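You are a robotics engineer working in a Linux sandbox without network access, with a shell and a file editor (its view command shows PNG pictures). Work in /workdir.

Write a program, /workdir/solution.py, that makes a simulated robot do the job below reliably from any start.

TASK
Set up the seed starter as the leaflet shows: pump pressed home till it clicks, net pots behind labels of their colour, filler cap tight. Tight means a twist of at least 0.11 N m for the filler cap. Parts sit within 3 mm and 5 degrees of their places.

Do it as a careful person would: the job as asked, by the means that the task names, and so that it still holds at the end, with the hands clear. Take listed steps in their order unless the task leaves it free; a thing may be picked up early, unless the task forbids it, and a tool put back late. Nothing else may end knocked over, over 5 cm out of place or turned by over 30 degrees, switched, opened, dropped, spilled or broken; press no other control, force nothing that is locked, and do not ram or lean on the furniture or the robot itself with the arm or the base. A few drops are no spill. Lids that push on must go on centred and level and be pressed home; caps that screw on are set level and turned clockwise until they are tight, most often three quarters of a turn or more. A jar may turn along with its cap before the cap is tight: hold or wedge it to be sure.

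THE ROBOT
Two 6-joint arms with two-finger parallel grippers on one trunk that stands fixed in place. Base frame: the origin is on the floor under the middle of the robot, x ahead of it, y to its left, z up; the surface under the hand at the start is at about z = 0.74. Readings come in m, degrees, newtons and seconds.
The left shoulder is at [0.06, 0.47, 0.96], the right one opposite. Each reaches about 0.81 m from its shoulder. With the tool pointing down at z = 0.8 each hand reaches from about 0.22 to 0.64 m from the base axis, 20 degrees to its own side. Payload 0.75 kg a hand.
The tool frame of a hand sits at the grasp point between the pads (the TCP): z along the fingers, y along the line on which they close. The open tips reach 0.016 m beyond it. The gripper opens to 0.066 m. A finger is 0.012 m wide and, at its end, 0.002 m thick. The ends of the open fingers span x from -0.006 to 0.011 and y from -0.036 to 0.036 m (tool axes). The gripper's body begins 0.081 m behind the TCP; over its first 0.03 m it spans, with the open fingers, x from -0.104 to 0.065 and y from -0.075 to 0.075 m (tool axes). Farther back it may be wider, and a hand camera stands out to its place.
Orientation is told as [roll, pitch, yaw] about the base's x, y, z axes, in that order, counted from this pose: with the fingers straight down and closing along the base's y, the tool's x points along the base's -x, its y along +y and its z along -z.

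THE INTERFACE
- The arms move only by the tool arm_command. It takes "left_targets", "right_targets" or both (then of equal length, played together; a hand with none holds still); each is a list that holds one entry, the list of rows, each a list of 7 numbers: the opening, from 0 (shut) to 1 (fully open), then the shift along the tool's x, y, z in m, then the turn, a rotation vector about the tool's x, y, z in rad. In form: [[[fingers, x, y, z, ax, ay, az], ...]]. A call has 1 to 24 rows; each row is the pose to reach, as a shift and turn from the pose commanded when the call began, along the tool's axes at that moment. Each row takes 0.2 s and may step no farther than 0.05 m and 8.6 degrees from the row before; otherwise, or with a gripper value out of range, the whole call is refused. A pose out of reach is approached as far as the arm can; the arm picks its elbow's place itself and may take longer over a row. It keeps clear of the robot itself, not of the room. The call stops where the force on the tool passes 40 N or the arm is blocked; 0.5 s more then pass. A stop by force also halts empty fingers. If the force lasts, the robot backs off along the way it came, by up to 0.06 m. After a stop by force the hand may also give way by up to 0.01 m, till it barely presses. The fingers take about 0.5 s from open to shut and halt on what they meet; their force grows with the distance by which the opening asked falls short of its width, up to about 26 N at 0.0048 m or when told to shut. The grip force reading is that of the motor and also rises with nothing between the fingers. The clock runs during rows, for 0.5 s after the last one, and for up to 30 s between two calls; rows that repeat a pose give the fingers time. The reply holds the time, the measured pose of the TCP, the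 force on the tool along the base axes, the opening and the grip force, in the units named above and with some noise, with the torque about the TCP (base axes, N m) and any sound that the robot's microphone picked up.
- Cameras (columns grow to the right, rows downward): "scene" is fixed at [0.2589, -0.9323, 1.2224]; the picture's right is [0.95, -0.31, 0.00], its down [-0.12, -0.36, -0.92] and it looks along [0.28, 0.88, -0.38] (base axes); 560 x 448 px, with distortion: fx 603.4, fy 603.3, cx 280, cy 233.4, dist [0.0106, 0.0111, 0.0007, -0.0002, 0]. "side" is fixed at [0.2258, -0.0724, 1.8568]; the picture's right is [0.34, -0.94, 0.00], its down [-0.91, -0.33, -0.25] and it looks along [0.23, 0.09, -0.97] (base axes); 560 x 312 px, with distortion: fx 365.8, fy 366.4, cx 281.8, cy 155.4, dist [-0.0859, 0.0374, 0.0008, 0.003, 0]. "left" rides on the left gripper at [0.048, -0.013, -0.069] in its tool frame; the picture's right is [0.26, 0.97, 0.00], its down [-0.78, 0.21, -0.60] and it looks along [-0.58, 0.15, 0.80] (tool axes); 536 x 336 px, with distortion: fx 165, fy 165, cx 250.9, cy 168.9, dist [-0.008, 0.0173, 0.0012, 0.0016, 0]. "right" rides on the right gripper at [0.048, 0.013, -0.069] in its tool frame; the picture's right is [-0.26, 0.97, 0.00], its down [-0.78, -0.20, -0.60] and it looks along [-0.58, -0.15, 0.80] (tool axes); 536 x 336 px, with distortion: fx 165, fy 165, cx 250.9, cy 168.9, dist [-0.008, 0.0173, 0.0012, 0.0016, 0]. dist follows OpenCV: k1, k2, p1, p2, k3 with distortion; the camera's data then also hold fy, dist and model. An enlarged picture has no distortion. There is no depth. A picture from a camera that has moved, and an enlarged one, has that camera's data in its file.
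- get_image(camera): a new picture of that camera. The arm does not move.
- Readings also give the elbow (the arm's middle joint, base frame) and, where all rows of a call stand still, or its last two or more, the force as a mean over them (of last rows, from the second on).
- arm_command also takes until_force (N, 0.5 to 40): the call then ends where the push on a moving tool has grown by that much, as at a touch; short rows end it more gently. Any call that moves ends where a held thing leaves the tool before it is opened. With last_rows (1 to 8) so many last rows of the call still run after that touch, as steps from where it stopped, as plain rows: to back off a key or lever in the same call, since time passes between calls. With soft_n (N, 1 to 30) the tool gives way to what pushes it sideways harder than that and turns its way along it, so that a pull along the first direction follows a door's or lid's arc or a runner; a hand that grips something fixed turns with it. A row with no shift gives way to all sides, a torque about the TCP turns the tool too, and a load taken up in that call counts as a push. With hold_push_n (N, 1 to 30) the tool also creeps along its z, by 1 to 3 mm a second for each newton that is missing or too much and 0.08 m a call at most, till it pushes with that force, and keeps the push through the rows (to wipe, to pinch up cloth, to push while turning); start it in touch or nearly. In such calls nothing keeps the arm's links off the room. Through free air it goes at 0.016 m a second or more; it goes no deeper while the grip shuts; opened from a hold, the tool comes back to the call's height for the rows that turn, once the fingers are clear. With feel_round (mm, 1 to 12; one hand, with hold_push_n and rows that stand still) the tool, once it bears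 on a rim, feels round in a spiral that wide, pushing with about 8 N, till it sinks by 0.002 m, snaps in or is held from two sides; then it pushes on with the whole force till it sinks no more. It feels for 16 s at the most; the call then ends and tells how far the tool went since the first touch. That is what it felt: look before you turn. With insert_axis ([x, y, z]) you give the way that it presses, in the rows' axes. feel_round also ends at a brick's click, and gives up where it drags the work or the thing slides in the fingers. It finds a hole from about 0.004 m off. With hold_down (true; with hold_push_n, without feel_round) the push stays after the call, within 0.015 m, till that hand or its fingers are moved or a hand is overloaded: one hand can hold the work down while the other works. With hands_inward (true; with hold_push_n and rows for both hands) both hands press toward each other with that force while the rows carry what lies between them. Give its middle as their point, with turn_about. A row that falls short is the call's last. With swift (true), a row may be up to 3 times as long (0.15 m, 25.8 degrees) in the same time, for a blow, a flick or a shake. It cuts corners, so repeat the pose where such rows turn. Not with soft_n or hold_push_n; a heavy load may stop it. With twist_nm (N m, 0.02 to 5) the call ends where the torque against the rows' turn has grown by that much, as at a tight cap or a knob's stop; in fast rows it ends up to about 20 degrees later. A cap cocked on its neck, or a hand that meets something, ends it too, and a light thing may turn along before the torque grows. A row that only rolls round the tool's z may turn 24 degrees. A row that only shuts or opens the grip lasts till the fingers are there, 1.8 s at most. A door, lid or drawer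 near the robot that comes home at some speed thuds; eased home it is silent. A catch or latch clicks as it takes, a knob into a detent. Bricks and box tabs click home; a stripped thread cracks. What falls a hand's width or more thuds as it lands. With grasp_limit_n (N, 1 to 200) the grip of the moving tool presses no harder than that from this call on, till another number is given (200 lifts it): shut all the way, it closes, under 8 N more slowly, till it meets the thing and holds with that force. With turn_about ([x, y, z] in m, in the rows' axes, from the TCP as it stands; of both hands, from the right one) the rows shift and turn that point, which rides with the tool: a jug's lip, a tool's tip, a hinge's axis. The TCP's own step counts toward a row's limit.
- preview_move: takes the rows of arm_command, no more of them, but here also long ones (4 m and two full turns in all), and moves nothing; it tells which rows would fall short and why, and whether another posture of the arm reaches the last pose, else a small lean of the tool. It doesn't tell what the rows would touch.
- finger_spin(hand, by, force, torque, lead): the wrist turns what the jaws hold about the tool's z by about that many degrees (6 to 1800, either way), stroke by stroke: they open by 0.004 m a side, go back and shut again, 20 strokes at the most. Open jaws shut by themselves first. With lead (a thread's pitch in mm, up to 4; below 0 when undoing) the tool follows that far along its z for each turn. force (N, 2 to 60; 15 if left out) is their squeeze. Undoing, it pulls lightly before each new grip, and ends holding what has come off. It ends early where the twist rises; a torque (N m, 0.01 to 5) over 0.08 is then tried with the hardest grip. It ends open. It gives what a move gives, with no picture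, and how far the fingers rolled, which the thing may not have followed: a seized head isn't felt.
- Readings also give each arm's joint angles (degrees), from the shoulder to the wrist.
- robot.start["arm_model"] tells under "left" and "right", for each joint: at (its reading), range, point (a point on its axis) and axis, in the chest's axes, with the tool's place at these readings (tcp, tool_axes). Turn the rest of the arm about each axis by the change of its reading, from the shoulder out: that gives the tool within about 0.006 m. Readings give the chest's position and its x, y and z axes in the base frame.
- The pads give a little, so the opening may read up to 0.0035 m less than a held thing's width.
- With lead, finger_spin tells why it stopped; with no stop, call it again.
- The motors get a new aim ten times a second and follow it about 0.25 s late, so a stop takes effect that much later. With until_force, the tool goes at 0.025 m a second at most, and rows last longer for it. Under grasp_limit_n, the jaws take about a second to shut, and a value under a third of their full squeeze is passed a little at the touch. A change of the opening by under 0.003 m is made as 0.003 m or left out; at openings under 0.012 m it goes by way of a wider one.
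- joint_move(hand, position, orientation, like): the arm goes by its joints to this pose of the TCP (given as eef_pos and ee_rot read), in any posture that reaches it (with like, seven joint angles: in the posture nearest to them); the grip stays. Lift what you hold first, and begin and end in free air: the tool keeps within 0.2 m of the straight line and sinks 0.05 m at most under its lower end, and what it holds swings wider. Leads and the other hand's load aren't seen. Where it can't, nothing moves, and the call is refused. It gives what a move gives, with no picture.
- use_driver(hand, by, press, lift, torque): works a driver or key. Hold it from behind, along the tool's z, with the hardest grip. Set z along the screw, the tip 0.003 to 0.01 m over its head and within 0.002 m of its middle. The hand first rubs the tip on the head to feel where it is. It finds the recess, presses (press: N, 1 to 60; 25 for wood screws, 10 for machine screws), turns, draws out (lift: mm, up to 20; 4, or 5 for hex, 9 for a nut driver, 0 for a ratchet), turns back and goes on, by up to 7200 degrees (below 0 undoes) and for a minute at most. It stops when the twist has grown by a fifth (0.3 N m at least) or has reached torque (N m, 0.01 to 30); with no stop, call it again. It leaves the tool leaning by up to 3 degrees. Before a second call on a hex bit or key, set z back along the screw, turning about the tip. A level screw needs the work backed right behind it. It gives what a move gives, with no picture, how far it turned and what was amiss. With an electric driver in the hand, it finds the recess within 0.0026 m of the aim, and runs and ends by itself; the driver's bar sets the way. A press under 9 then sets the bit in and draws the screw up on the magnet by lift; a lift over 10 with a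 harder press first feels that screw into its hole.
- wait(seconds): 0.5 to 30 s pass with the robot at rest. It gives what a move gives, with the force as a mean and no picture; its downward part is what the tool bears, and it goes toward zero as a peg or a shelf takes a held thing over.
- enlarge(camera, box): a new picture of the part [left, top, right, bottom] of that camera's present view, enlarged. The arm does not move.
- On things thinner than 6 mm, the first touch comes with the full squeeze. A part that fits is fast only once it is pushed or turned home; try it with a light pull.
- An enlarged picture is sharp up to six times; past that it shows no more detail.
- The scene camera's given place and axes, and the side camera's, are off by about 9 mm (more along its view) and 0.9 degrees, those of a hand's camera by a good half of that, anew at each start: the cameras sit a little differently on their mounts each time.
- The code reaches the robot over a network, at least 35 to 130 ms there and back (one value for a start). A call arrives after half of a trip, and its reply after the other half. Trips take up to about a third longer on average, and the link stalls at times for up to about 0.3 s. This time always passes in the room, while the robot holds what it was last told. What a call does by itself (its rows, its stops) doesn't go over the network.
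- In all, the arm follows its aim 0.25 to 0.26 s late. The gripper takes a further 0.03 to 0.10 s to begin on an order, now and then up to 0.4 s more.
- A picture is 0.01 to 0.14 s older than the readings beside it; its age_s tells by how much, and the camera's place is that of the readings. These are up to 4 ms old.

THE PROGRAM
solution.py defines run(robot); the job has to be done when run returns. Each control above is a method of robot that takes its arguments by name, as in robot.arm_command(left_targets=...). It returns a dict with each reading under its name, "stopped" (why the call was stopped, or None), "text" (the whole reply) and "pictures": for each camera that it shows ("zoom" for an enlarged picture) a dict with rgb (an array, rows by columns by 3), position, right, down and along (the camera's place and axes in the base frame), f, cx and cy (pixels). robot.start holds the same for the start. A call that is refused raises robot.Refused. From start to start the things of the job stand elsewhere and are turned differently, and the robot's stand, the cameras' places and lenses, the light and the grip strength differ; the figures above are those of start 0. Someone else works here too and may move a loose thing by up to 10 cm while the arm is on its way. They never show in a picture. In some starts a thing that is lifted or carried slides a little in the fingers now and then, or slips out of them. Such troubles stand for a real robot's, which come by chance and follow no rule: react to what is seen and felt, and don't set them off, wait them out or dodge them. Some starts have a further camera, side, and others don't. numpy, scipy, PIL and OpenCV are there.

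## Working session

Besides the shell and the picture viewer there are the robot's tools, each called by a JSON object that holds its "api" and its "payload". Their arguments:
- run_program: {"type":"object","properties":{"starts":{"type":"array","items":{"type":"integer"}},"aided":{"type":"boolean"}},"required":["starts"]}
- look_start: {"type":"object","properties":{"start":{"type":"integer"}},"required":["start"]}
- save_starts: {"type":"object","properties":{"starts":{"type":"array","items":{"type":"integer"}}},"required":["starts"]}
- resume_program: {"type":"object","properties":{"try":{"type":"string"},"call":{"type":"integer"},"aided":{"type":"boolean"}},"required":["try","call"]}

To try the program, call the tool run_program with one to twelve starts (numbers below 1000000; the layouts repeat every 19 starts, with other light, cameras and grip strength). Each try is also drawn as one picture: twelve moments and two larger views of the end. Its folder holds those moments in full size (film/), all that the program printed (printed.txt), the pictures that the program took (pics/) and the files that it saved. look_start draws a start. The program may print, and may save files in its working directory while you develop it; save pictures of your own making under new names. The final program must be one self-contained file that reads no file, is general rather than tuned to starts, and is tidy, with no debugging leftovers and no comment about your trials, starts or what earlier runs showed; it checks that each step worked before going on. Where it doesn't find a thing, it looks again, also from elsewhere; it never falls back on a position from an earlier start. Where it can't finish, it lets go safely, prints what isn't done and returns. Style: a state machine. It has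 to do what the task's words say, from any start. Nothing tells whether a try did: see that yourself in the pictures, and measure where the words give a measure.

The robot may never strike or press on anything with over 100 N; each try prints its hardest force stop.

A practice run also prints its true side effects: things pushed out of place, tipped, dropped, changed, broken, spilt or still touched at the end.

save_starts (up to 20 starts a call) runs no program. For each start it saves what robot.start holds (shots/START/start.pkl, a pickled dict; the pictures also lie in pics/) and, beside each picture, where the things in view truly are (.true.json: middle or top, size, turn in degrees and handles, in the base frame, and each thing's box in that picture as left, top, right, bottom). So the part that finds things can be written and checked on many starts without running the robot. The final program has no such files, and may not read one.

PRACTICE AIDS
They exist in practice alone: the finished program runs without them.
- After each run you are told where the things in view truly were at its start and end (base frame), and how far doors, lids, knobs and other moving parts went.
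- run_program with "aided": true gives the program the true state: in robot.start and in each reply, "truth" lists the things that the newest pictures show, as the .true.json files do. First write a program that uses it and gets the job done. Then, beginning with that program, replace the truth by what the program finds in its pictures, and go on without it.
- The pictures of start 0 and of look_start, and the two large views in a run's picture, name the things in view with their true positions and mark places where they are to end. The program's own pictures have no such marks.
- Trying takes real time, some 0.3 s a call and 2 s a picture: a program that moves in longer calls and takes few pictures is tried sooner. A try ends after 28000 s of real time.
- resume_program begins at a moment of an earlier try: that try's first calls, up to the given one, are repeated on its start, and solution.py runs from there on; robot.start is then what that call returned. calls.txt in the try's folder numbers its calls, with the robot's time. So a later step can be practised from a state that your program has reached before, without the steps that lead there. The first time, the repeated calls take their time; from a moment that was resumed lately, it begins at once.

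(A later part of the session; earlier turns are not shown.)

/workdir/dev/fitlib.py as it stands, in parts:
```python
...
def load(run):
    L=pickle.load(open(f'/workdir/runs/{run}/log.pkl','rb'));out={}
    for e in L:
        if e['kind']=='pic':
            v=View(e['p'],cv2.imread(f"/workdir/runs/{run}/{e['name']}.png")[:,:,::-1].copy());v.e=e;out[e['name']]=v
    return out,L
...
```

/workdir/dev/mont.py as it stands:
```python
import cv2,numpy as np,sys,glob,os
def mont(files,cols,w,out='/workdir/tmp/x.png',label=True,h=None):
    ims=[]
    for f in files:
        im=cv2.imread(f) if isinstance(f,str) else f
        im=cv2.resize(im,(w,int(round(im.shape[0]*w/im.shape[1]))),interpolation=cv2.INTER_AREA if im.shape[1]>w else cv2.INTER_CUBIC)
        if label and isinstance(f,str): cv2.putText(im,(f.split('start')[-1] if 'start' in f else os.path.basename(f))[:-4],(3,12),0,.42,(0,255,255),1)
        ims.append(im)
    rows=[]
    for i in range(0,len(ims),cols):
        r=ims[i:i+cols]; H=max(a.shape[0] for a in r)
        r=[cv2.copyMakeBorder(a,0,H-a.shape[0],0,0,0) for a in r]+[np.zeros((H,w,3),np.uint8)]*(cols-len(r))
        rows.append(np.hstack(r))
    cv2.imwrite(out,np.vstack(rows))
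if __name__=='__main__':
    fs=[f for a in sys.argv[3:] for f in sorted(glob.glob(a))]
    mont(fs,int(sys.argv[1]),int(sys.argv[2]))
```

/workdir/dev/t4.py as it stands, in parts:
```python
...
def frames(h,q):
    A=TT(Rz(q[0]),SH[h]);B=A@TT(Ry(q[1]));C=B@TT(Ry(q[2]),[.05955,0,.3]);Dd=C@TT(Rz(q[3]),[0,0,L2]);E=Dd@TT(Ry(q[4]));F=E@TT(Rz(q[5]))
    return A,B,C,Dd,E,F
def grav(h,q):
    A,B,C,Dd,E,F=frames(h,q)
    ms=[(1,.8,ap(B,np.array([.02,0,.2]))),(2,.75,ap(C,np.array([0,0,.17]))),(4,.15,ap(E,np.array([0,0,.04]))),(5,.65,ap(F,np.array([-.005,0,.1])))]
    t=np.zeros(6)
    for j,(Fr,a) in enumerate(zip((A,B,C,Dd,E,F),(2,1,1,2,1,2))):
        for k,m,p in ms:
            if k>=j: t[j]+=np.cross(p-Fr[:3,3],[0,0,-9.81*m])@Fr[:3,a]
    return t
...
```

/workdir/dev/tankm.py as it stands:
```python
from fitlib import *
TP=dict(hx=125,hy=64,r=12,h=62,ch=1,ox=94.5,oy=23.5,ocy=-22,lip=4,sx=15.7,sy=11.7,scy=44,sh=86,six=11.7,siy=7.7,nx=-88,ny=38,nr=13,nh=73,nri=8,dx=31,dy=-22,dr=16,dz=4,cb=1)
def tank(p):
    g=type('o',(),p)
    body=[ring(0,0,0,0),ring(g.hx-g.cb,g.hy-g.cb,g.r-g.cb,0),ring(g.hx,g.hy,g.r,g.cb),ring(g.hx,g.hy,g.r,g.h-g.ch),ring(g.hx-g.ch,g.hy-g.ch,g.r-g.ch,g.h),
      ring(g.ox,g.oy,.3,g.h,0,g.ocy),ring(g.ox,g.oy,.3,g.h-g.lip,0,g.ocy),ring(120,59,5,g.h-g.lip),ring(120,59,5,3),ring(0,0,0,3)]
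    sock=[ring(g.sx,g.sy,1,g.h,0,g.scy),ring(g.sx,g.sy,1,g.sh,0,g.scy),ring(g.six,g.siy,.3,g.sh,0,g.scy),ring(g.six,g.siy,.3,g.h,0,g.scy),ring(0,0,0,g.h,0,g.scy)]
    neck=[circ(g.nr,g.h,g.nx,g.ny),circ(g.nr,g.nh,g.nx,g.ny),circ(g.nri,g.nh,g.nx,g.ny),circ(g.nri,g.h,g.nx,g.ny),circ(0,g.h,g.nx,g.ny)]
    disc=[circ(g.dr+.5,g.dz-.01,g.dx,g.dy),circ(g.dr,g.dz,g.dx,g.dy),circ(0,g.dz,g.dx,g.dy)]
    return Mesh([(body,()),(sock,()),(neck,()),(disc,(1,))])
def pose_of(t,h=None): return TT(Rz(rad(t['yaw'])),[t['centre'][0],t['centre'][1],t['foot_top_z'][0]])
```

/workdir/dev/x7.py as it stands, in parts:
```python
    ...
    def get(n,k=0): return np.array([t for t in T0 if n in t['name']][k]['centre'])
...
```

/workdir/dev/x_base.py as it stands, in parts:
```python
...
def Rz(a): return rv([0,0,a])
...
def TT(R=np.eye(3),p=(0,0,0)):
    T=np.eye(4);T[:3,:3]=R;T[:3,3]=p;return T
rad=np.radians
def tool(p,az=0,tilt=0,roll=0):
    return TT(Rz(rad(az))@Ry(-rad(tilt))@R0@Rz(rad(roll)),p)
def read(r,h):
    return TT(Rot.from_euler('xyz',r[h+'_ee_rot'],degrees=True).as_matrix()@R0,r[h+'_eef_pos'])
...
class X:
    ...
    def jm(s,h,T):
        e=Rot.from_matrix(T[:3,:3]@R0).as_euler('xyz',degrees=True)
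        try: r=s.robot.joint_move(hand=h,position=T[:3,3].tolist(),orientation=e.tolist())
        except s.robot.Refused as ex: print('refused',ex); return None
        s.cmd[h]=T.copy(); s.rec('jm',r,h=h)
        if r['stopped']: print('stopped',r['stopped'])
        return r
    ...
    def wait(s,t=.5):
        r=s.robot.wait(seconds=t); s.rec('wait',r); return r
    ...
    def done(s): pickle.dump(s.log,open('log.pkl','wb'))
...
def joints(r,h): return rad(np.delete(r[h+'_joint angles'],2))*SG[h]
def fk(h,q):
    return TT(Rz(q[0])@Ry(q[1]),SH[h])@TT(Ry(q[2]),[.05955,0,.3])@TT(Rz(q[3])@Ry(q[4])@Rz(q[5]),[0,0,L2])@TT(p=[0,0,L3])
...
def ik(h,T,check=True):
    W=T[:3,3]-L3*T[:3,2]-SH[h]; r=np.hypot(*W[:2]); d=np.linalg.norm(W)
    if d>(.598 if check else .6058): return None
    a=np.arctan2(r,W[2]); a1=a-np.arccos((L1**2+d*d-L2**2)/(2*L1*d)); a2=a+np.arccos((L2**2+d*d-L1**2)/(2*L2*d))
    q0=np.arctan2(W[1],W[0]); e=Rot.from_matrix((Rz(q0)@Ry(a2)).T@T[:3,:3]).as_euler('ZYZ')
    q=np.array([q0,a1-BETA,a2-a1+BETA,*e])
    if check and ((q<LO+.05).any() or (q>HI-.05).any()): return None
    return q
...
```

View /workdir/tmp/x.png

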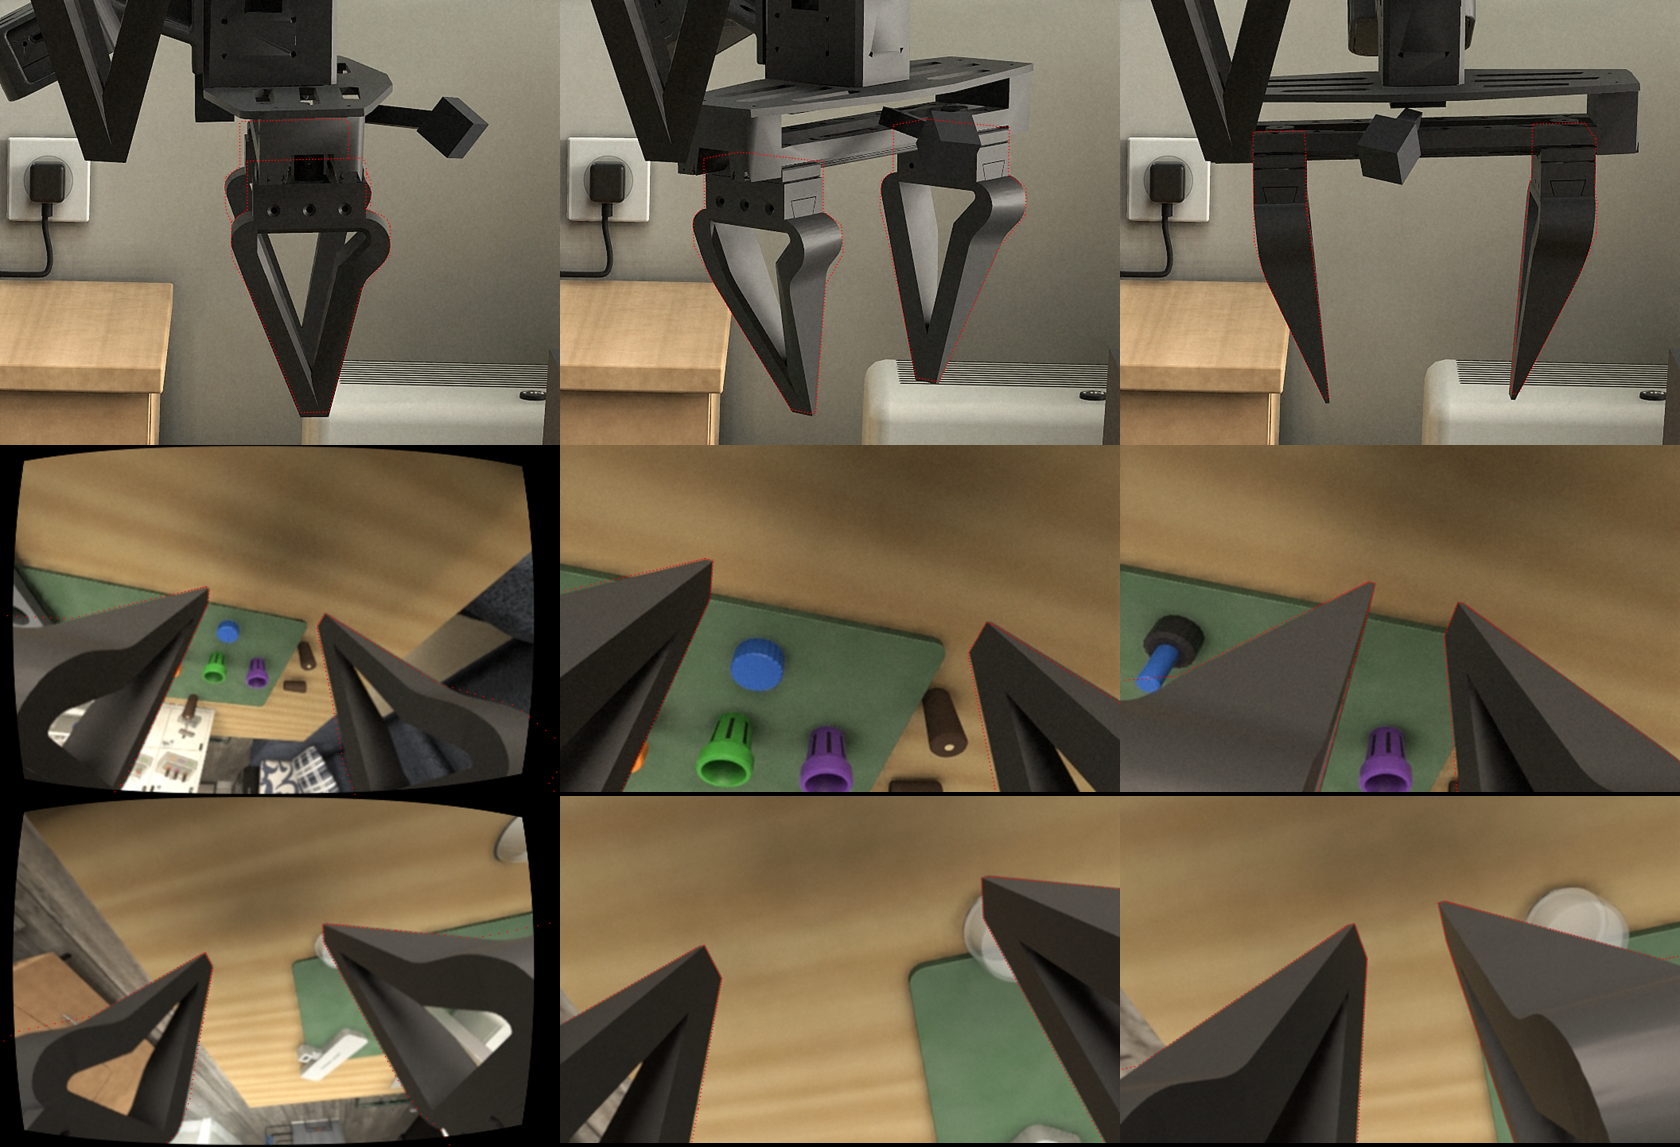

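```bash
cd /workdir
python3 - <<'EOF'
import sys; sys.path.insert(0,'dev')
import mont,cv2,glob
fs=[cv2.imread(glob.glob(f'shots/{i}/pics/*_{c}.png')[0]) for i in range(24) for c in('left','right')]
mont.mont(fs,8,220)
EOF
```

```text
(no output)
```

View /workdir/tmp/x.png

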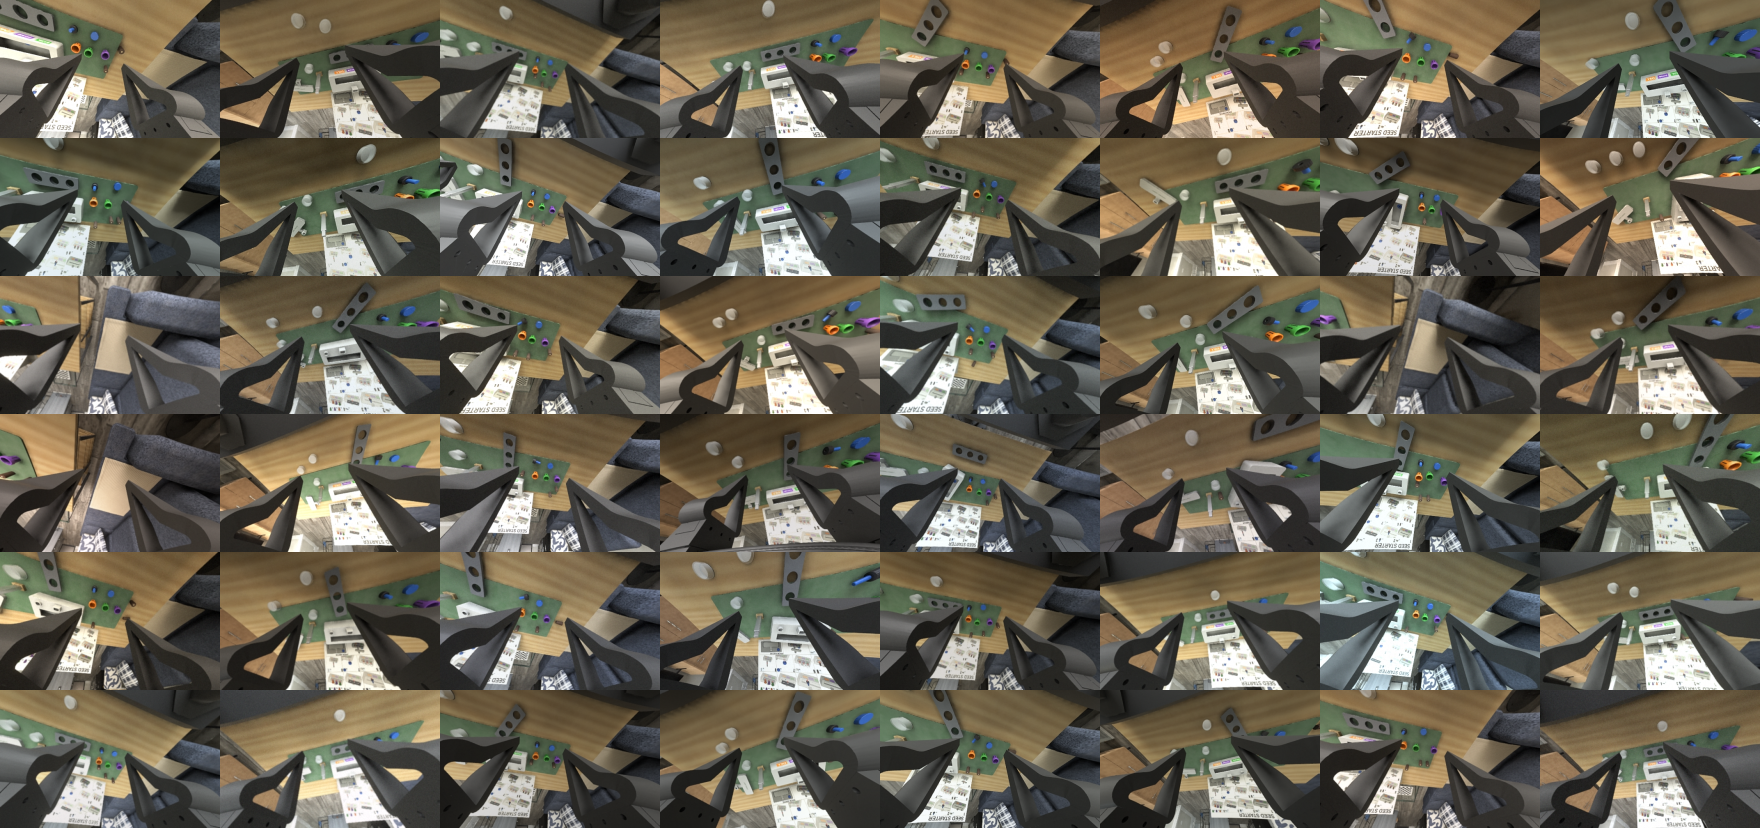

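```bash
cd /workdir/dev; export OMP_NUM_THREADS=1 OPENBLAS_NUM_THREADS=1; cat > t14.py <<'EOF'
from t4 import *
def jac(h,q):
    F=frames(h,q);p=fk(h,q)[:3,3];return np.array([np.r_[np.cross(f[:3,a],p-f[:3,3]),f[:3,a]] for f,a in zip(F,(2,1,1,2,1,2))]).T
for run in('012_start1','011_start16','011_start1','009_start2','010_start2'):
  L=pickle.load(open(f'/workdir/runs/{run}/log.pkl','rb'))
  for h in('left','right'):
    R=[]
    for e in L:
        if e['kind'] in('go','rows','wait') and e.get('h','right')==h and not e['r']['stopped']:
            r=e['r'];q=joints(r,h);qc=ik(h,e['cmd'][h],False)
            if qc is None or q[4]<.3: continue
            R.append(np.r_[q-qc,jac(h,q).T@np.r_[r[h+'_contact_force'],r[h+'_ft_torque']],grav(h,q)])
    if len(R)<30: continue
    R=np.array(R);print(run,h,len(R))
    for j in range(6):
        A=np.c_[R[:,j],R[:,12+j],np.ones(len(R))];w=np.ones(len(R))
        for _ in range(10):
            x=np.linalg.lstsq(A*w[:,None],R[:,6+j]*w)[0];r=R[:,6+j]-A@x;w=1/np.sqrt(1+(r/(np.median(abs(r))*2+1e-4))**2)
        print('   j',j,x,'res %.3f'%(np.median(abs(r))*1.48),'sd tau %.2f'%R[:,6+j].std(),'dq deg',np.degrees(np.percentile(R[:,j],[2,25,50,75,98])))
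L=pickle.load(open('/workdir/runs/011_start16/log.pkl','rb'));print([e for e in L if e['kind']=='go'][-3]['r']['text'])
import inspect;print(open('/workdir/runs/011_start16/calls.txt').read()[-600:])
EOF
python3 t14.py
```

```text
012_start1 right 152
   j 0 [15.49  0.    0.07] res 0.395 sd tau 0.46 dq deg [-0.48 -0.27 -0.02  0.27  0.5 ]
   j 1 [ 6.68  0.03 -0.21] res 0.460 sd tau 0.45 dq deg [0.13 0.48 0.78 1.68 2.49]
   j 2 [85.5   0.18 -1.33] res 0.574 sd tau 0.99 dq deg [-0.43  0.13  0.53  0.99  1.32]
   j 3 [-2.44  0.18  0.01] res 0.162 sd tau 0.15 dq deg [-0.74 -0.29 -0.04  0.24  0.76]
   j 4 [-19.17  -0.32   0.1 ] res 0.947 sd tau 0.80 dq deg [-0.49 -0.18  0.03  0.29  0.61]
   j 5 [ 3.94 -0.4   0.  ] res 0.033 sd tau 0.04 dq deg [-0.9  -0.46 -0.2   0.28  0.63]
011_start16 left 66
   j 0 [ 8.19  0.   -0.11] res 0.226 sd tau 0.54 dq deg [-0.51 -0.15  0.08  0.24  0.85]
   j 1 [ 9.25  0.05 -0.34] res 0.451 sd tau 0.88 dq deg [-0.07  0.31  1.13  1.55  2.51]
   j 2 [57.13 -0.57  1.32] res 0.564 sd tau 1.22 dq deg [-0.73 -0.15  0.29  1.16  2.45]
   j 3 [3.18 0.11 0.01] res 0.179 sd tau 0.20 dq deg [-0.66 -0.2   0.05  0.33  0.8 ]
   j 4 [-6.98 -0.36 -0.1 ] res 0.736 sd tau 0.76 dq deg [-0.82 -0.29 -0.05  0.23  0.86]
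   j 5 [ 3.42 -0.21 -0.01] res 0.027 sd tau 0.04 dq deg [-0.89 -0.34 -0.1   0.35  1.  ]
011_start16 right 45
   j 0 [8.44 0.   0.03] res 0.218 sd tau 0.43 dq deg [-0.4  -0.21  0.02  0.2   0.58]
   j 1 [14.52  0.07 -0.48] res 0.475 sd tau 0.56 dq deg [0.05 0.38 0.75 1.72 2.56]
   j 2 [85.97 -0.21  0.02] res 0.514 sd tau 1.06 dq deg [-0.39 -0.05  0.41  1.2   1.55]
   j 3 [ 3.88  0.33 -0.02] res 0.179 sd tau 0.20 dq deg [-0.78 -0.39 -0.07  0.14  0.52]
   j 4 [-23.82  -0.13  -0.02] res 0.686 sd tau 0.73 dq deg [-0.87 -0.35 -0.01  0.24  0.67]
   j 5 [3.23 0.22 0.  ] res 0.030 sd tau 0.04 dq deg [-0.77 -0.45 -0.16  0.22  0.74]
011_start1 left 65
   j 0 [36.93  0.   -0.07] res 0.397 sd tau 0.45 dq deg [-0.42 -0.2   0.04  0.24  0.42]
   j 1 [19.53  0.04 -0.42] res 0.512 sd tau 0.58 dq deg [0.2  0.47 0.71 1.91 2.46]
   j 2 [69.93 -0.63  1.85] res 0.700 sd tau 0.89 dq deg [-0.27  0.27  0.72  0.97  1.5 ]
   j 3 [ 1.68  0.27 -0.03] res 0.103 sd tau 0.14 dq deg [-0.77 -0.19  0.05  0.36  0.85]
   j 4 [ 0.2  -1.47  0.28] res 0.813 sd tau 0.68 dq deg [-0.44 -0.11  0.03  0.25  0.6 ]
   j 5 [ 4.63  0.16 -0.  ] res 0.037 sd tau 0.05 dq deg [-0.8  -0.38 -0.16  0.46  0.67]Traceback (most recent call last):
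  File "/workdir/dev/t14.py", line 5, in <module>
    L=pickle.load(open(f'/workdir/runs/{run}/log.pkl','rb'))
                  ~~~~^^^^^^^^^^^^^^^^^^^^^^^^^^^^^^^^^^^^^
FileNotFoundError: [Errno 2] No such file or directory: '/workdir/runs/009_start2/log.pkl'
```

```bash
cd /workdir/dev; export OMP_NUM_THREADS=1 OPENBLAS_NUM_THREADS=1; ls ../runs/009_start1 ../runs/009_start2 ../runs/010_start2 | tr '\n' ' '; cat x4.py | cut -c1-220; python3 - <<'EOF'
import pickle
L=pickle.load(open('/workdir/runs/011_start16/log.pkl','rb'));print([e for e in L if e['kind']=='go'][-3]['r']['text'])
EOF
cat > plot.py <<'EOF'
import cv2,numpy as np
def plot(panels,W=1500,H=170,out='/workdir/tmp/x.png'):
    ims=[]
    for title,series in panels:
        im=np.full((H,W,3),255,np.uint8);a=np.concatenate([np.ravel(s) for s in series]);lo,hi=np.nanmin(a),np.nanmax(a)+1e-9
        if lo<0<hi: y=int(H-8-(0-lo)/(hi-lo)*(H-16));cv2.line(im,(0,y),(W,y),(200,200,200))
        for s,c in zip(series,[(0,0,0),(0,0,255),(0,160,0),(255,0,0),(0,160,255),(255,0,255)]):
            P=np.c_[np.linspace(5,W-5,len(s)),H-8-(np.array(s)-lo)/(hi-lo)*(H-16)].astype(int);cv2.polylines(im,[P],False,c,1,cv2.LINE_AA)
            for p in P: cv2.circle(im,tuple(int(v) for v in p),1,c,-1)
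        cv2.putText(im,f'{title} [{lo:.2f},{hi:.2f}]',(5,12),0,.45,(120,0,0));im[-1]=0;ims.append(im)
    cv2.imwrite(out,np.vstack(ims))
EOF
```

```text
../runs/009_start1: calls.txt film film.png pics printed.txt solution.py  ../runs/009_start2: calls.txt film film.png pics printed.txt solution.py  ../runs/010_start2: calls.txt film film.png log.pkl pics printed.txt solution.py def run(robot):
    x=X(robot); h='right'
    x.jm('left',tool([.25,.6,1.05],30))
    T0=tool([.33,-.03,.95],0,0,0); x.jm(h,T0); q0=ik(h,T0); x.wait(2)
    for j in range(6):
        q=q0.copy(); st=[.15,.3,.25,.15,.15,.15][j]; 
        for d in [1]*10+[-1]*14+[1]*4:
            q[j]+=rad(st)*d; x.go(h,fk(h,q)); x.log[-1]['j']=j
        x.wait(3); x.log[-1]['j']=j
    # contact tests on the bare table
    p=[.28,-.4,.80]; x.jm(h,tool([.28,-.4,.9])); x.go(h,tool(p),g=0,hold=2)
    for z in np.arange(.77,.69,-.01):
        r=x.go(h,tool([.28,-.4,z]),hold=2); print(round(z,3),r['right_eef_pos'],r['right_ee_rot'],r['right_contact_force'],r['right_gripper_width'])
        if r['stopped']: break
    x.go(h,tool([.28,-.4,.8])); 
    r=x.go(h,tool([.28,-.4,.7]),step=.005,until_force=8); print(r['text'])
    for i in range(2):
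        r=robot.arm_command(right_targets=[[[0,0,0,-.02,0,0,0]]]); x.rec('raw',r); print(r['right_eef_pos'],r['right_ee_rot'],r['right_contact_force'])
    x.jm(h,tool([.28,-.4,.9]))
    # gripper portraits
    x.g[h]=1
    for i,(az,tilt,roll) in enumerate([(0,0,0),(0,0,90),(0,0,-90),(0,0,170)]):
        T=tool([.4,.12,.95],45,20,roll); x.jm(h,T); x.go(h,T,hold=2); x.img('scene',f'g{i}'); x.zat('scene',T[:3,3]-T[:3,2]*.09,.28,f'g{i}z'); x.zat('scene',T[:3,3]-T[:3,2]*.02,.1,f'g{i}zz')
    for g in(1,.5,.2,0):
        x.go(h,T,g=g,hold=3); x.img(h,f'f{g}'); x.zoom(h,[140,90,364,230],f'f{g}z'); print(g,x.r['right_gripper_width'])
    x.done()
time: 234.0
left_eef_pos: [0.4418, 0.0927, 0.8272]
left_ee_rot: [-2.6, -37.2, -55.2]
left_contact_force: [11.1, -1.0, -1.0]
left_mean force: [10.63, -0.25, 0.05]
left_ft_torque: [0.02, -0.42, 0.56]
left_gripper_width: 0.0315
left_gripper_force: 33.1
left_joint angles: [40.4, 29.9, 0.0, 102.9, 45.6, 16.1, -56.4]
left_elbow: [0.2128, 0.339, 1.1901]
right_eef_pos: [0.25, -0.5979, 1.0453]
right_ee_rot: [-0.1, 0.7, -29.8]
right_contact_force: [0.2, 0.1, 0.6]
right_mean force: [1.23, -0.59, 0.16]
right_ft_torque: [-0.02, 0.02, -0.01]
right_gripper_width: 0.0661
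right_gripper_force: 0.1
right_joint angles: [-33.9, -24.1, 0.0, 116.6, -0.1, 88.3, -4.1]
right_elbow: [0.0042, -0.432, 1.2581]
left joints allow a turn about the tool's z of: [120.0, -230.0]
chest position: [0.0, -0.0, 0.9598]
chest axes: [[1.0, 0.0, -0.0002], [0.0, 1.0, 0.0], [0.0002, 0.0, 1.0]]
```

```bash
cd /workdir; cat > dev/x8.py <<'EOF'
def run(robot):
    x=X(robot); h='right'; wig=abs(robot.start['left_eef_pos'][0]-.2906)<.001
    try:
        x.jm('left',tool([.25,.6,1.05],30))
        T0=tool([.33,-.03,.88],90,12,0); x.jm(h,T0); q0=ik(h,T0)
        for i in range(10): x.wait(.5); x.log[-1]['m']='still'
        for i in range(10): x.rows(h,[T0]); x.log[-1]['m']='still'
        for j in(0,1,2,3,4):
            q=q0.copy(); st=[.06,.12,.1,.1,.1][j]
            for d in [1]*14+[-1]*22:
                q[j]+=rad(st)*d; T=fk(h,q); x.rows(h,[T@TT(Rz(rad(4))),T] if wig else [T,T]); x.log[-1]['m']=j
            x.rows(h,[T0,T0])
        print(robot.start['arm_model']['right'])
        r=robot.preview_move(right_targets=[[[1,0,0,0,0,0,0]]]); print(r)
    finally: x.done()
EOF
cat dev/x_base.py dev/x8.py > solution.py
```

```text
(no output)
```

{"api": "run_program", "payload": {"starts": [1,2], "aided": true}}

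```text
start 1: the program ran to its end; ended at 206 s after 208 calls; force stops 0; side effects: none; picture: runs/013_start1/film.png
truly, at the start (base frame, m): seed starter tank middle [0.576, 0.053, 0.791], turned -90.0 degrees; grow deck middle [0.439, 0.054, 0.756], turned -90.0 degrees; green net pot middle [0.522, 0.302, 0.77], turned -153.0 degrees; peat cone middle [0.561, 0.248, 0.772], turned -89.0 degrees; sprouting dome middle [0.257, 0.025, 0.759], turned -117.0 degrees; purple net pot middle [0.51, 0.384, 0.77], turned -90.0 degrees; peat cone middle [0.635, 0.326, 0.772], turned -122.0 degrees; sprouting dome middle [0.469, -0.139, 0.767], turned -63.0 degrees; orange net pot middle [0.509, 0.234, 0.77], turned -90.0 degrees; peat cone middle [0.668, 0.406, 0.772], turned -166.0 degrees; sprouting dome middle [0.447, -0.242, 0.767], turned -171.0 degrees; lamp post middle [0.523, -0.126, 0.819], turned -90.0 degrees; lamp hood middle [0.577, -0.321, 0.759], turned -85.0 degrees; water pump middle [0.434, 0.229, 0.771], turned -90.0 degrees; filler cap middle [0.435, 0.319, 0.756], turned -90.0 degrees; green potting mat middle [0.544, 0.053, 0.751], turned -90.0 degrees
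truly, at the end (base frame, m): seed starter tank middle [0.576, 0.053, 0.791], turned -90.0 degrees; grow deck middle [0.439, 0.054, 0.756], turned -90.0 degrees; green net pot middle [0.522, 0.302, 0.77], turned -153.0 degrees; peat cone middle [0.561, 0.248, 0.772], turned -89.0 degrees; sprouting dome middle [0.257, 0.025, 0.759], turned -117.0 degrees; purple net pot middle [0.51, 0.384, 0.77], turned -90.0 degrees; peat cone middle [0.635, 0.326, 0.772], turned -122.0 degrees; sprouting dome middle [0.469, -0.139, 0.767], turned -63.0 degrees; orange net pot middle [0.509, 0.234, 0.77], turned -90.0 degrees; peat cone middle [0.668, 0.406, 0.772], turned -166.0 degrees; sprouting dome middle [0.447, -0.242, 0.767], turned -171.0 degrees; lamp post middle [0.523, -0.126, 0.819], turned -90.0 degrees; lamp hood middle [0.577, -0.321, 0.759], turned -85.0 degrees; water pump middle [0.434, 0.229, 0.771], turned -90.0 degrees; filler cap middle [0.435, 0.319, 0.756], turned -90.0 degrees; green potting mat middle [0.544, 0.053, 0.751], turned -90.0 degrees
-0.9999, -0.0087, 0.0133], [-0.009, 0.9998, -0.0196], [-0.0131, -0.0197, -0.9997]]}
{'stopped': None, 'text': 'every row is in reach', 'every row is in reach': '', 'truth': [{'name': 'seed starter tank', 'centre': [0.576, 0.053, 0.791], 'size': [0.25, 0.128, 0.086], 'yaw': -90.0, 'tilt': 0, 'foot_top_z': [0.748, 0.834]}, {'name': 'grow deck', 'centre': [0.439, 0.054, 0.756], 'size': [0.2, 0.057, 0.017], 'yaw': -90.0, 'tilt': 0, 'foot_top_z': [0.748, 0.765]}, {'name': 'green net pot', 'centre': [0.522, 0.302, 0.77], 'size': [0.04, 0.038, 0.044], 'yaw': -153.0, 'tilt': 0, 'foot_top_z': [0.748, 0.792]}, {'name': 'peat cone', 'centre': [0.561, 0.248, 0.772], 'size': [0.027, 0.027, 0.048], 'yaw': -89.0, 'tilt': 0, 'foot_top_z':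 [0.748, 0.796]}, {'name': 'sprouting dome', 'centre': [0.257, 0.025, 0.759], 'size': [0.048, 0.048, 0.038], 'yaw': -117.0, 'tilt': 0, 'foot_top_z': [0.74, 0.778]}, {'name': 'purple net pot', 'centre': [0.51, 0.384, 0.77], 'size': [0.04, 0.038, 0.044], 'yaw': -90.0, 'tilt': 0, 'foot_top_z': [0.748, 0.792]}, {'name': 'peat cone', 'centre': [0.635, 0.326, 0.772], 'size': [0.027, 0.027, 0.048], 'yaw': -122.0, 'tilt': 0, 'foot_top_z': [0.748, 0.796]}, {'name': 'sprouting dome', 'centre': [0.469, -0.139, 0.767], 'size': [0.048, 0.048, 0.038], 'yaw': -63.0, 'tilt': 0, 'foot_top_z': [0.748, 0.786]}, {'name': 'orange net pot', 'centre': [0.509, 0.234, 0.77], 'size': [0.04, 0.038, 0.044], 'yaw': -90.0, 'tilt': 0, 'foot_top_z': [0.748, 0.792]}, {'name': 'peat cone', 'centre': [0.668, 0.406, 0.772], 'size': [0.027, 0.027, 0.048], 'yaw': -166.0, 'tilt': 0, 'foot_top_z': [0.748, 0.796]}, {'name': 'sprouting dome', 'centre': [0.447, -0.242, 0.767], 'size': [0.048, 0.048, 0.038], 'yaw': -171.0, 'tilt': 0, 'foot_top_z': [0.748, 0.786]}, {'name': 'lamp post', 'centre': [0.523, -0.126, 0.819], 'size': [0.022, 0.014, 0.142], 'yaw': -90.0, 'tilt': 0, 'foot_top_z': [0.748, 0.89]}, {'name': 'lamp hood', 'centre': [0.577, -0.321, 0.759], 'size': [0.19, 0.105, 0.023], 'yaw': -85.0, 'tilt': 0, 'foot_top_z': [0.748, 0.771]}, {'name': 'water pump', 'centre': [0.434, 0.229, 0.771], 'size': [0.03, 0.03, 0.047], 'yaw': -90.0, 'tilt': 0, 'foot_top_z': [0.748, 0.795]}, {'name': 'filler cap', 'centre': [0.435, 0.319, 0.756], 'size': [0.034, 0.034, 0.016], 'yaw': -90.0, 'tilt': 0, 'foot_top_z': [0.748, 0.764]}, {'name': 'green potting mat', 'centre': [0.544, 0.053, 0.751], 'size': [0.78, 0.3, 0.022], 'yaw': -90.0, 'tilt': 0, 'foot_top_z': [0.74, 0.762]}], 'pictures': {}}

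start 2: the program ran to its end; ended at 210 s after 208 calls; force stops 0; side effects: none; picture: runs/013_start2/film.png
truly, at the start (base frame, m): seed starter tank middle [0.577, 0.01, 0.791], turned -90.0 degrees; grow deck middle [0.362, 0.023, 0.754], turned -35.0 degrees; green net pot middle [0.51, 0.265, 0.77], turned -90.0 degrees; peat cone middle [0.57, 0.169, 0.772], turned -163.0 degrees; sprouting dome middle [0.304, -0.219, 0.759], turned 50.0 degrees; purple net pot middle [0.51, 0.34, 0.77], turned -90.0 degrees; peat cone middle [0.448, 0.412, 0.764], turned 157.0 degrees; sprouting dome middle [0.47, -0.233, 0.767], turned -173.0 degrees; orange net pot middle [0.51, 0.19, 0.77], turned -90.0 degrees; peat cone middle [0.563, 0.334, 0.772], turned 1.0 degrees; sprouting dome middle [0.344, -0.297, 0.759], turned 79.0 degrees; lamp post middle [0.525, -0.17, 0.819], turned -90.0 degrees; lamp hood middle [0.615, -0.337, 0.759], turned 170.0 degrees; water pump middle [0.435, 0.185, 0.771], turned -90.0 degrees; filler cap middle [0.44, 0.282, 0.756], turned 173.0 degrees; green potting mat middle [0.545, 0.01, 0.751], turned -90.0 degrees
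truly, at the end (base frame, m): seed starter tank middle [0.577, 0.01, 0.791], turned -90.0 degrees; grow deck middle [0.362, 0.023, 0.754], turned -35.0 degrees; green net pot middle [0.51, 0.265, 0.77], turned -90.0 degrees; peat cone middle [0.57, 0.169, 0.772], turned -163.0 degrees; sprouting dome middle [0.304, -0.219, 0.759], turned 50.0 degrees; purple net pot middle [0.51, 0.34, 0.77], turned -90.0 degrees; peat cone middle [0.448, 0.412, 0.764], turned 157.0 degrees; sprouting dome middle [0.47, -0.233, 0.767], turned -173.0 degrees; orange net pot middle [0.51, 0.19, 0.77], turned -90.0 degrees; peat cone middle [0.563, 0.334, 0.772], turned 1.0 degrees; sprouting dome middle [0.344, -0.297, 0.759], turned 79.0 degrees; lamp post middle [0.525, -0.17, 0.819], turned -90.0 degrees; lamp hood middle [0.615, -0.337, 0.759], turned 170.0 degrees; water pump middle [0.435, 0.185, 0.771], turned -90.0 degrees; filler cap middle [0.44, 0.282, 0.756], turned 173.0 degrees; green potting mat middle [0.545, 0.01, 0.751], turned -90.0 degrees
7], 'tool_axes': [[-0.9999, -0.0077, 0.0121], [-0.008, 0.9998, -0.0205], [-0.012, -0.0206, -0.9997]]}
{'stopped': None, 'text': 'every row is in reach', 'every row is in reach': '', 'truth': [{'name': 'seed starter tank', 'centre': [0.577, 0.01, 0.791], 'size': [0.25, 0.128, 0.086], 'yaw': -90.0, 'tilt': 0, 'foot_top_z': [0.748, 0.834]}, {'name': 'grow deck', 'centre': [0.362, 0.023, 0.754], 'size': [0.2, 0.057, 0.017], 'yaw': -35.0, 'tilt': 4, 'foot_top_z': [0.739, 0.769]}, {'name': 'green net pot', 'centre': [0.51, 0.265, 0.77], 'size': [0.04, 0.038, 0.044], 'yaw': -90.0, 'tilt': 0, 'foot_top_z': [0.748, 0.792]}, {'name': 'peat cone', 'centre': [0.57, 0.169, 0.772], 'size': [0.027, 0.027, 0.048], 'yaw': -163.0, 'tilt': 0, 'foot_top_z':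 [0.748, 0.796]}, {'name': 'sprouting dome', 'centre': [0.304, -0.219, 0.759], 'size': [0.048, 0.048, 0.038], 'yaw': 50.0, 'tilt': 0, 'foot_top_z': [0.74, 0.778]}, {'name': 'purple net pot', 'centre': [0.51, 0.34, 0.77], 'size': [0.04, 0.038, 0.044], 'yaw': -90.0, 'tilt': 0, 'foot_top_z': [0.748, 0.792]}, {'name': 'peat cone', 'centre': [0.448, 0.412, 0.764], 'size': [0.027, 0.027, 0.048], 'yaw': 157.0, 'tilt': 0, 'foot_top_z': [0.74, 0.788]}, {'name': 'sprouting dome', 'centre': [0.47, -0.233, 0.767], 'size': [0.048, 0.048, 0.038], 'yaw': -173.0, 'tilt': 0, 'foot_top_z': [0.748, 0.786]}, {'name': 'orange net pot', 'centre': [0.51, 0.19, 0.77], 'size': [0.04, 0.038, 0.044], 'yaw': -90.0, 'tilt': 0, 'foot_top_z': [0.748, 0.792]}, {'name': 'peat cone', 'centre': [0.563, 0.334, 0.772], 'size': [0.027, 0.027, 0.048], 'yaw': 1.0, 'tilt': 0, 'foot_top_z': [0.748, 0.796]}, {'name': 'sprouting dome', 'centre': [0.344, -0.297, 0.759], 'size': [0.048, 0.048, 0.038], 'yaw': 79.0, 'tilt': 0, 'foot_top_z': [0.74, 0.778]}, {'name': 'lamp post', 'centre': [0.525, -0.17, 0.819], 'size': [0.022, 0.014, 0.142], 'yaw': -90.0, 'tilt': 0, 'foot_top_z': [0.748, 0.89]}, {'name': 'lamp hood', 'centre': [0.615, -0.337, 0.759], 'size': [0.19, 0.105, 0.023], 'yaw': 170.0, 'tilt': 0, 'foot_top_z': [0.748, 0.771]}, {'name': 'water pump', 'centre': [0.435, 0.185, 0.771], 'size': [0.03, 0.03, 0.047], 'yaw': -90.0, 'tilt': 0, 'foot_top_z': [0.748, 0.795]}, {'name': 'filler cap', 'centre': [0.44, 0.282, 0.756], 'size': [0.034, 0.034, 0.016], 'yaw': 173.0, 'tilt': 0, 'foot_top_z': [0.748, 0.764]}, {'name': 'green potting mat', 'centre': [0.545, 0.01, 0.751], 'size': [0.78, 0.3, 0.022], 'yaw': -90.0, 'tilt': 0, 'foot_top_z': [0.74, 0.762]}], 'pictures': {}}
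```

```bash
cd /workdir/dev; cat > t15.py <<'EOF'
from t4 import *
from plot import plot
def jac(h,q):
    F=frames(h,q);p=fk(h,q)[:3,3];return np.array([np.r_[np.cross(f[:3,a],p-f[:3,3]),f[:3,a]] for f,a in zip(F,(2,1,1,2,1,2))]).T
def fuse(r,h):
    q=joints(r,h);T=read(r,h);F=fk(h,q);e=np.r_[T[:3,3]-F[:3,3],Rot.from_matrix(T[:3,:3]@F[:3,:3].T).as_rotvec()]
    w=1/np.r_[[1e-4]*3,[7e-4]*3];J=jac(h,q)*w[:,None];return q+np.linalg.solve(J.T@J+np.eye(6)/6e-4**2,J.T@(e*w))
if __name__=='__main__':
    import glob
    P=[]
    for run in sorted(glob.glob('/workdir/runs/013*')):
        L=[e for e in pickle.load(open(run+'/log.pkl','rb')) if 'm' in e];h='right'
        Q=np.degrees([fuse(e['r'],h) for e in L]);C=np.degrees([ik(h,e['cmd'][h],False) for e in L])
        for j in range(5): P.append((run[-7:]+f' j{j}',[C[:,j]-C[0,j],Q[:,j]-Q[10,j]]))
    plot(P,H=130)
EOF
python3 t15.py
```

```text
(no output)
```

View /workdir/tmp/x.png

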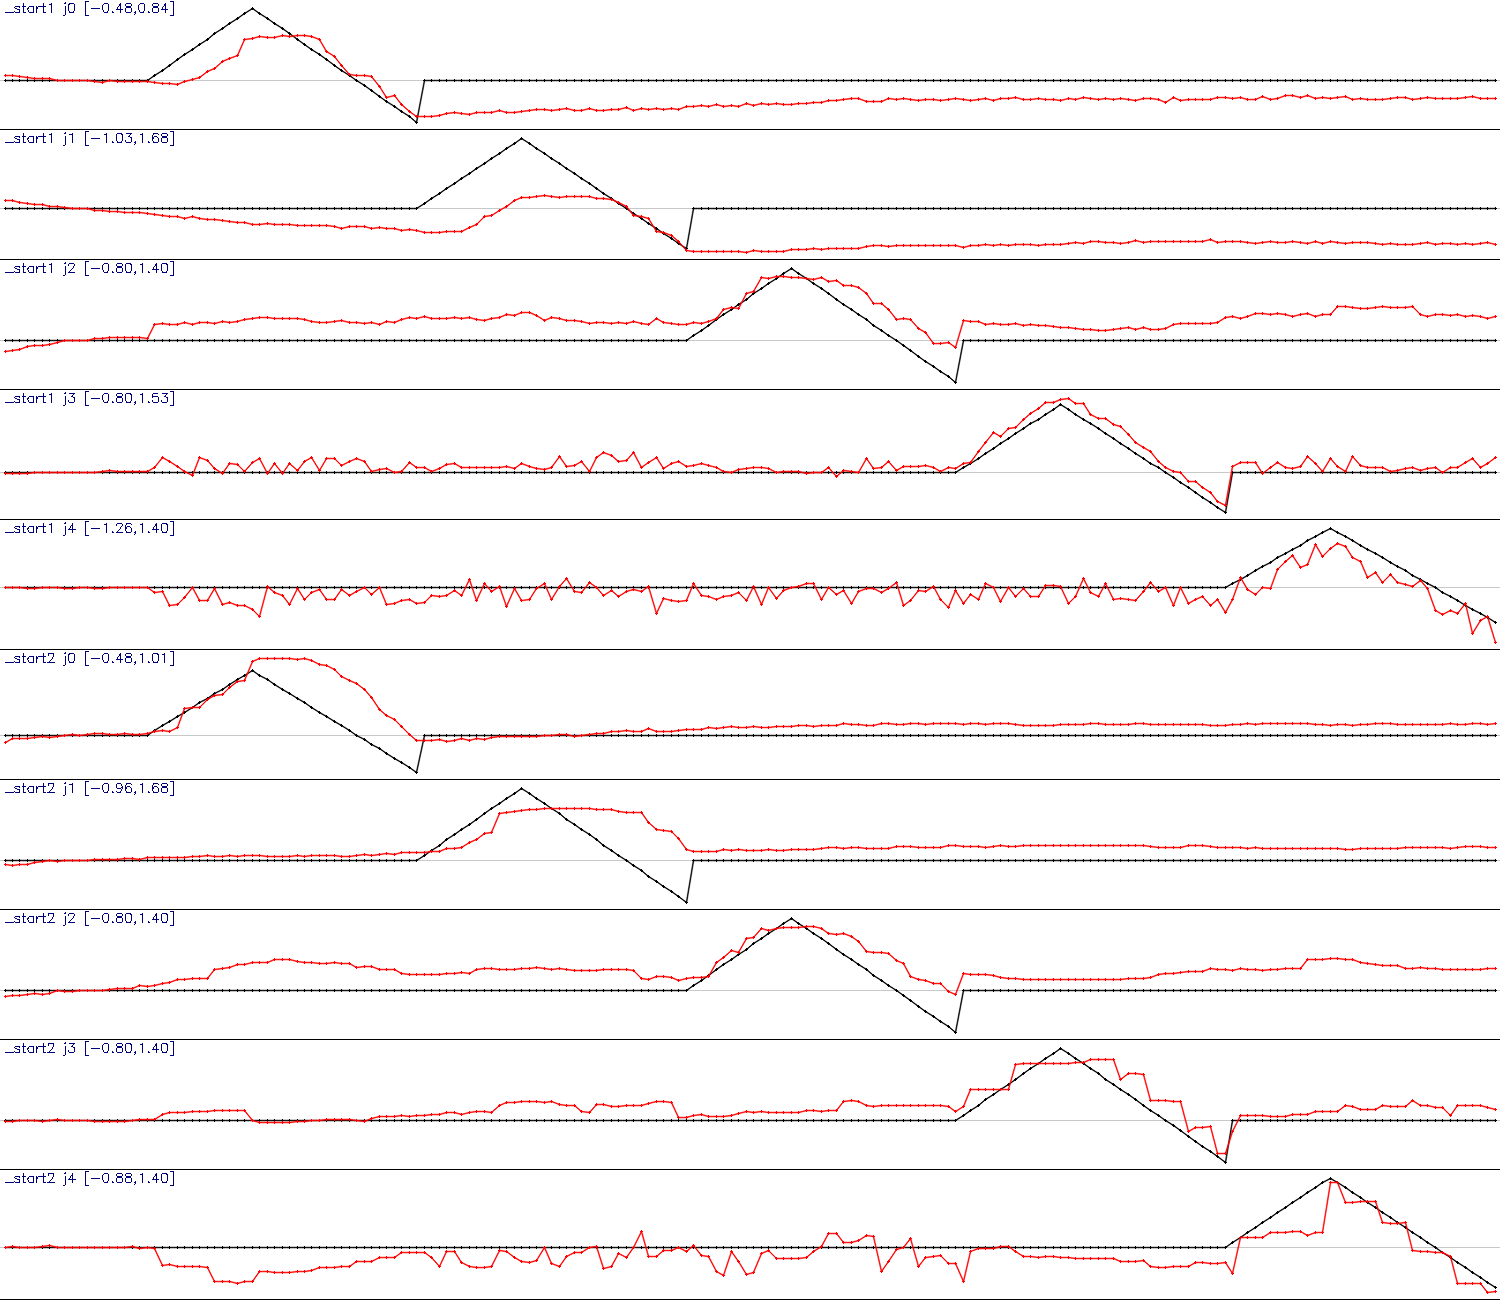

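```bash
cd /workdir
mkdir -p src; cd dev; python3 - <<'EOF'
from t15 import *
import pickle
s=pickle.load(open('/workdir/shots/0/start.pkl','rb'));m=s['arm_model']['left'];print(type(m),{k:(v if k!='joints' else v[:2]) for k,v in m.items()} if isinstance(m,dict) else m[:2]);print(s.keys(),s['pictures']['left'].keys())
L=pickle.load(open('/workdir/runs/011_start16/log.pkl','rb'));h='left'
for e in [e for e in L if e['kind']=='go'][-6:-2]:
    r=e['r'];q=fuse(r,h);print(np.degrees(ik(h,e['cmd'][h],False)-q),jac(h,q).T@np.r_[r[h+'_contact_force'],r[h+'_ft_torque']],grav(h,q))
R=[]
for run in('012_start1','011_start16','011_start1','010_start1'):
  L=pickle.load(open(f'/workdir/runs/{run}/log.pkl','rb'));prev={}
  for e in L[:-9]:
    if e['kind'] in('go','rows') and not e['r']['stopped']:
        h=e['h'];q=fuse(e['r'],h);qc=ik(h,e['cmd'][h],False)
        if qc is None or q[4]<.3: continue
        d=qc-ik(h,e['cmd'][h]@np.eye(4),False)
        if h in prev and e['kind']=='go':
            mid=TT(e['cmd'][h][:3,:3],e['cmd'][h][:3,3]*.8+prev[h][:3,3]*.2);qm=ik(h,mid,False);qp=ik(h,prev[h],False)
            if qm is not None and qp is not None: R.append(np.r_[q-qc,np.where((abs(qc-qp)>.03)&((qc-qp)*(qc-qm)>0),np.sign(qc-qp),0),grav(h,q)])
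        prev[h]=e['cmd'][h]
R=np.array(R)
for j in range(1,5):
    m=R[:,6+j]!=0;A=np.c_[R[m,6+j],R[m,12+j],R[m,6+j]*abs(R[m,12+j])];x=np.linalg.lstsq(A,np.degrees(R[m,j]))[0];print(j,m.sum(),x.round(3)*100,np.std(np.degrees(R[m,j])-A@x))
EOF
```

```text
<class 'dict'> {'at': [30.24, 10.93, 0.0, 85.44, -0.02, 85.01, 30.07], 'range': [[-175.0, 175.0], [-104.0, 70.0], [0.0, 0.0], [2.0, 178.0], [-175.0, 175.0], [-105.0, 126.0], [-175.0, 175.0]], 'point': [[0.06, 0.47, -0.048], [0.06, 0.47, 0.0], [0.06, 0.47, 0.0], [0.1597, 0.4119, 0.2833], [0.3314, 0.3118, 0.2611], [0.4172, 0.2618, 0.25], [0.4151, 0.2631, 0.1452]], 'axis': [[0.0, 0.0, -1.0], [0.5036, 0.8639, 0.0], [0.0, 0.0, 0.0], [0.5036, 0.8639, 0.0], [-0.8586, 0.5005, 0.111], [0.5036, 0.8639, 0.0004], [0.0207, -0.0125, 0.9997]], 'slides': [False, False, False, False, False, False, False], 'tcp': [0.4132, 0.2643, 0.0503], 'tool_axes': [[-0.9998, 0.0021, 0.0199], [0.0023, 0.9999, 0.0125], [-0.0199, 0.0125, -0.9997]]}
dict_keys(['stopped', 'text', 'time', 'left_eef_pos', 'left_ee_rot', 'left_contact_force', 'left_ft_torque', 'left_gripper_width', 'left_gripper_force', 'left_joint angles', 'left_elbow', 'right_eef_pos', 'right_ee_rot', 'right_contact_force', 'right_ft_torque', 'right_gripper_width', 'right_gripper_force', 'right_joint angles', 'right_elbow', 'chest position', 'chest axes', 'pictures', 'arm_model']) dict_keys(['position', 'right', 'down', 'along', 'f', 'cx', 'cy', 'fy', 'dist', 'model', 'age_s', 'rgb'])
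[-0.99 -0.78  0.47 -0.8   0.62  0.47] [ 0.83 -2.94 -4.43  0.72 -1.64 -0.04] [ 0.    8.37  3.47 -0.18  0.25  0.  ]
[-2.27 -0.79  0.45 -0.72  0.58  0.28] [ 3.26 -3.1  -4.59  0.72 -1.44 -0.04] [ 0.    7.83  3.32 -0.08  0.36  0.  ]
[-3.02 -0.93  0.54 -1.32  0.86  1.8 ] [ 4.66 -1.94 -4.04  0.19 -2.04 -0.26] [ 0.    7.4   3.19  0.01  0.43 -0.  ]
[-3.01 -0.95  0.51 -1.09  1.02  1.7 ] [ 4.37 -0.98 -3.28 -0.14 -2.67 -0.22] [ 0.    7.04  3.07  0.11  0.23 -0.  ]
1 189 [-27.7  16.2  -5.8] 0.2611813096247901
2 129 [ -9.6  12.7 -10. ] 0.441510661908853
3 75 [-14.2  82.6 -19.5] 0.2532716142800966
4 168 [-18.6  68.1  15.5] 0.28046025047906803
```

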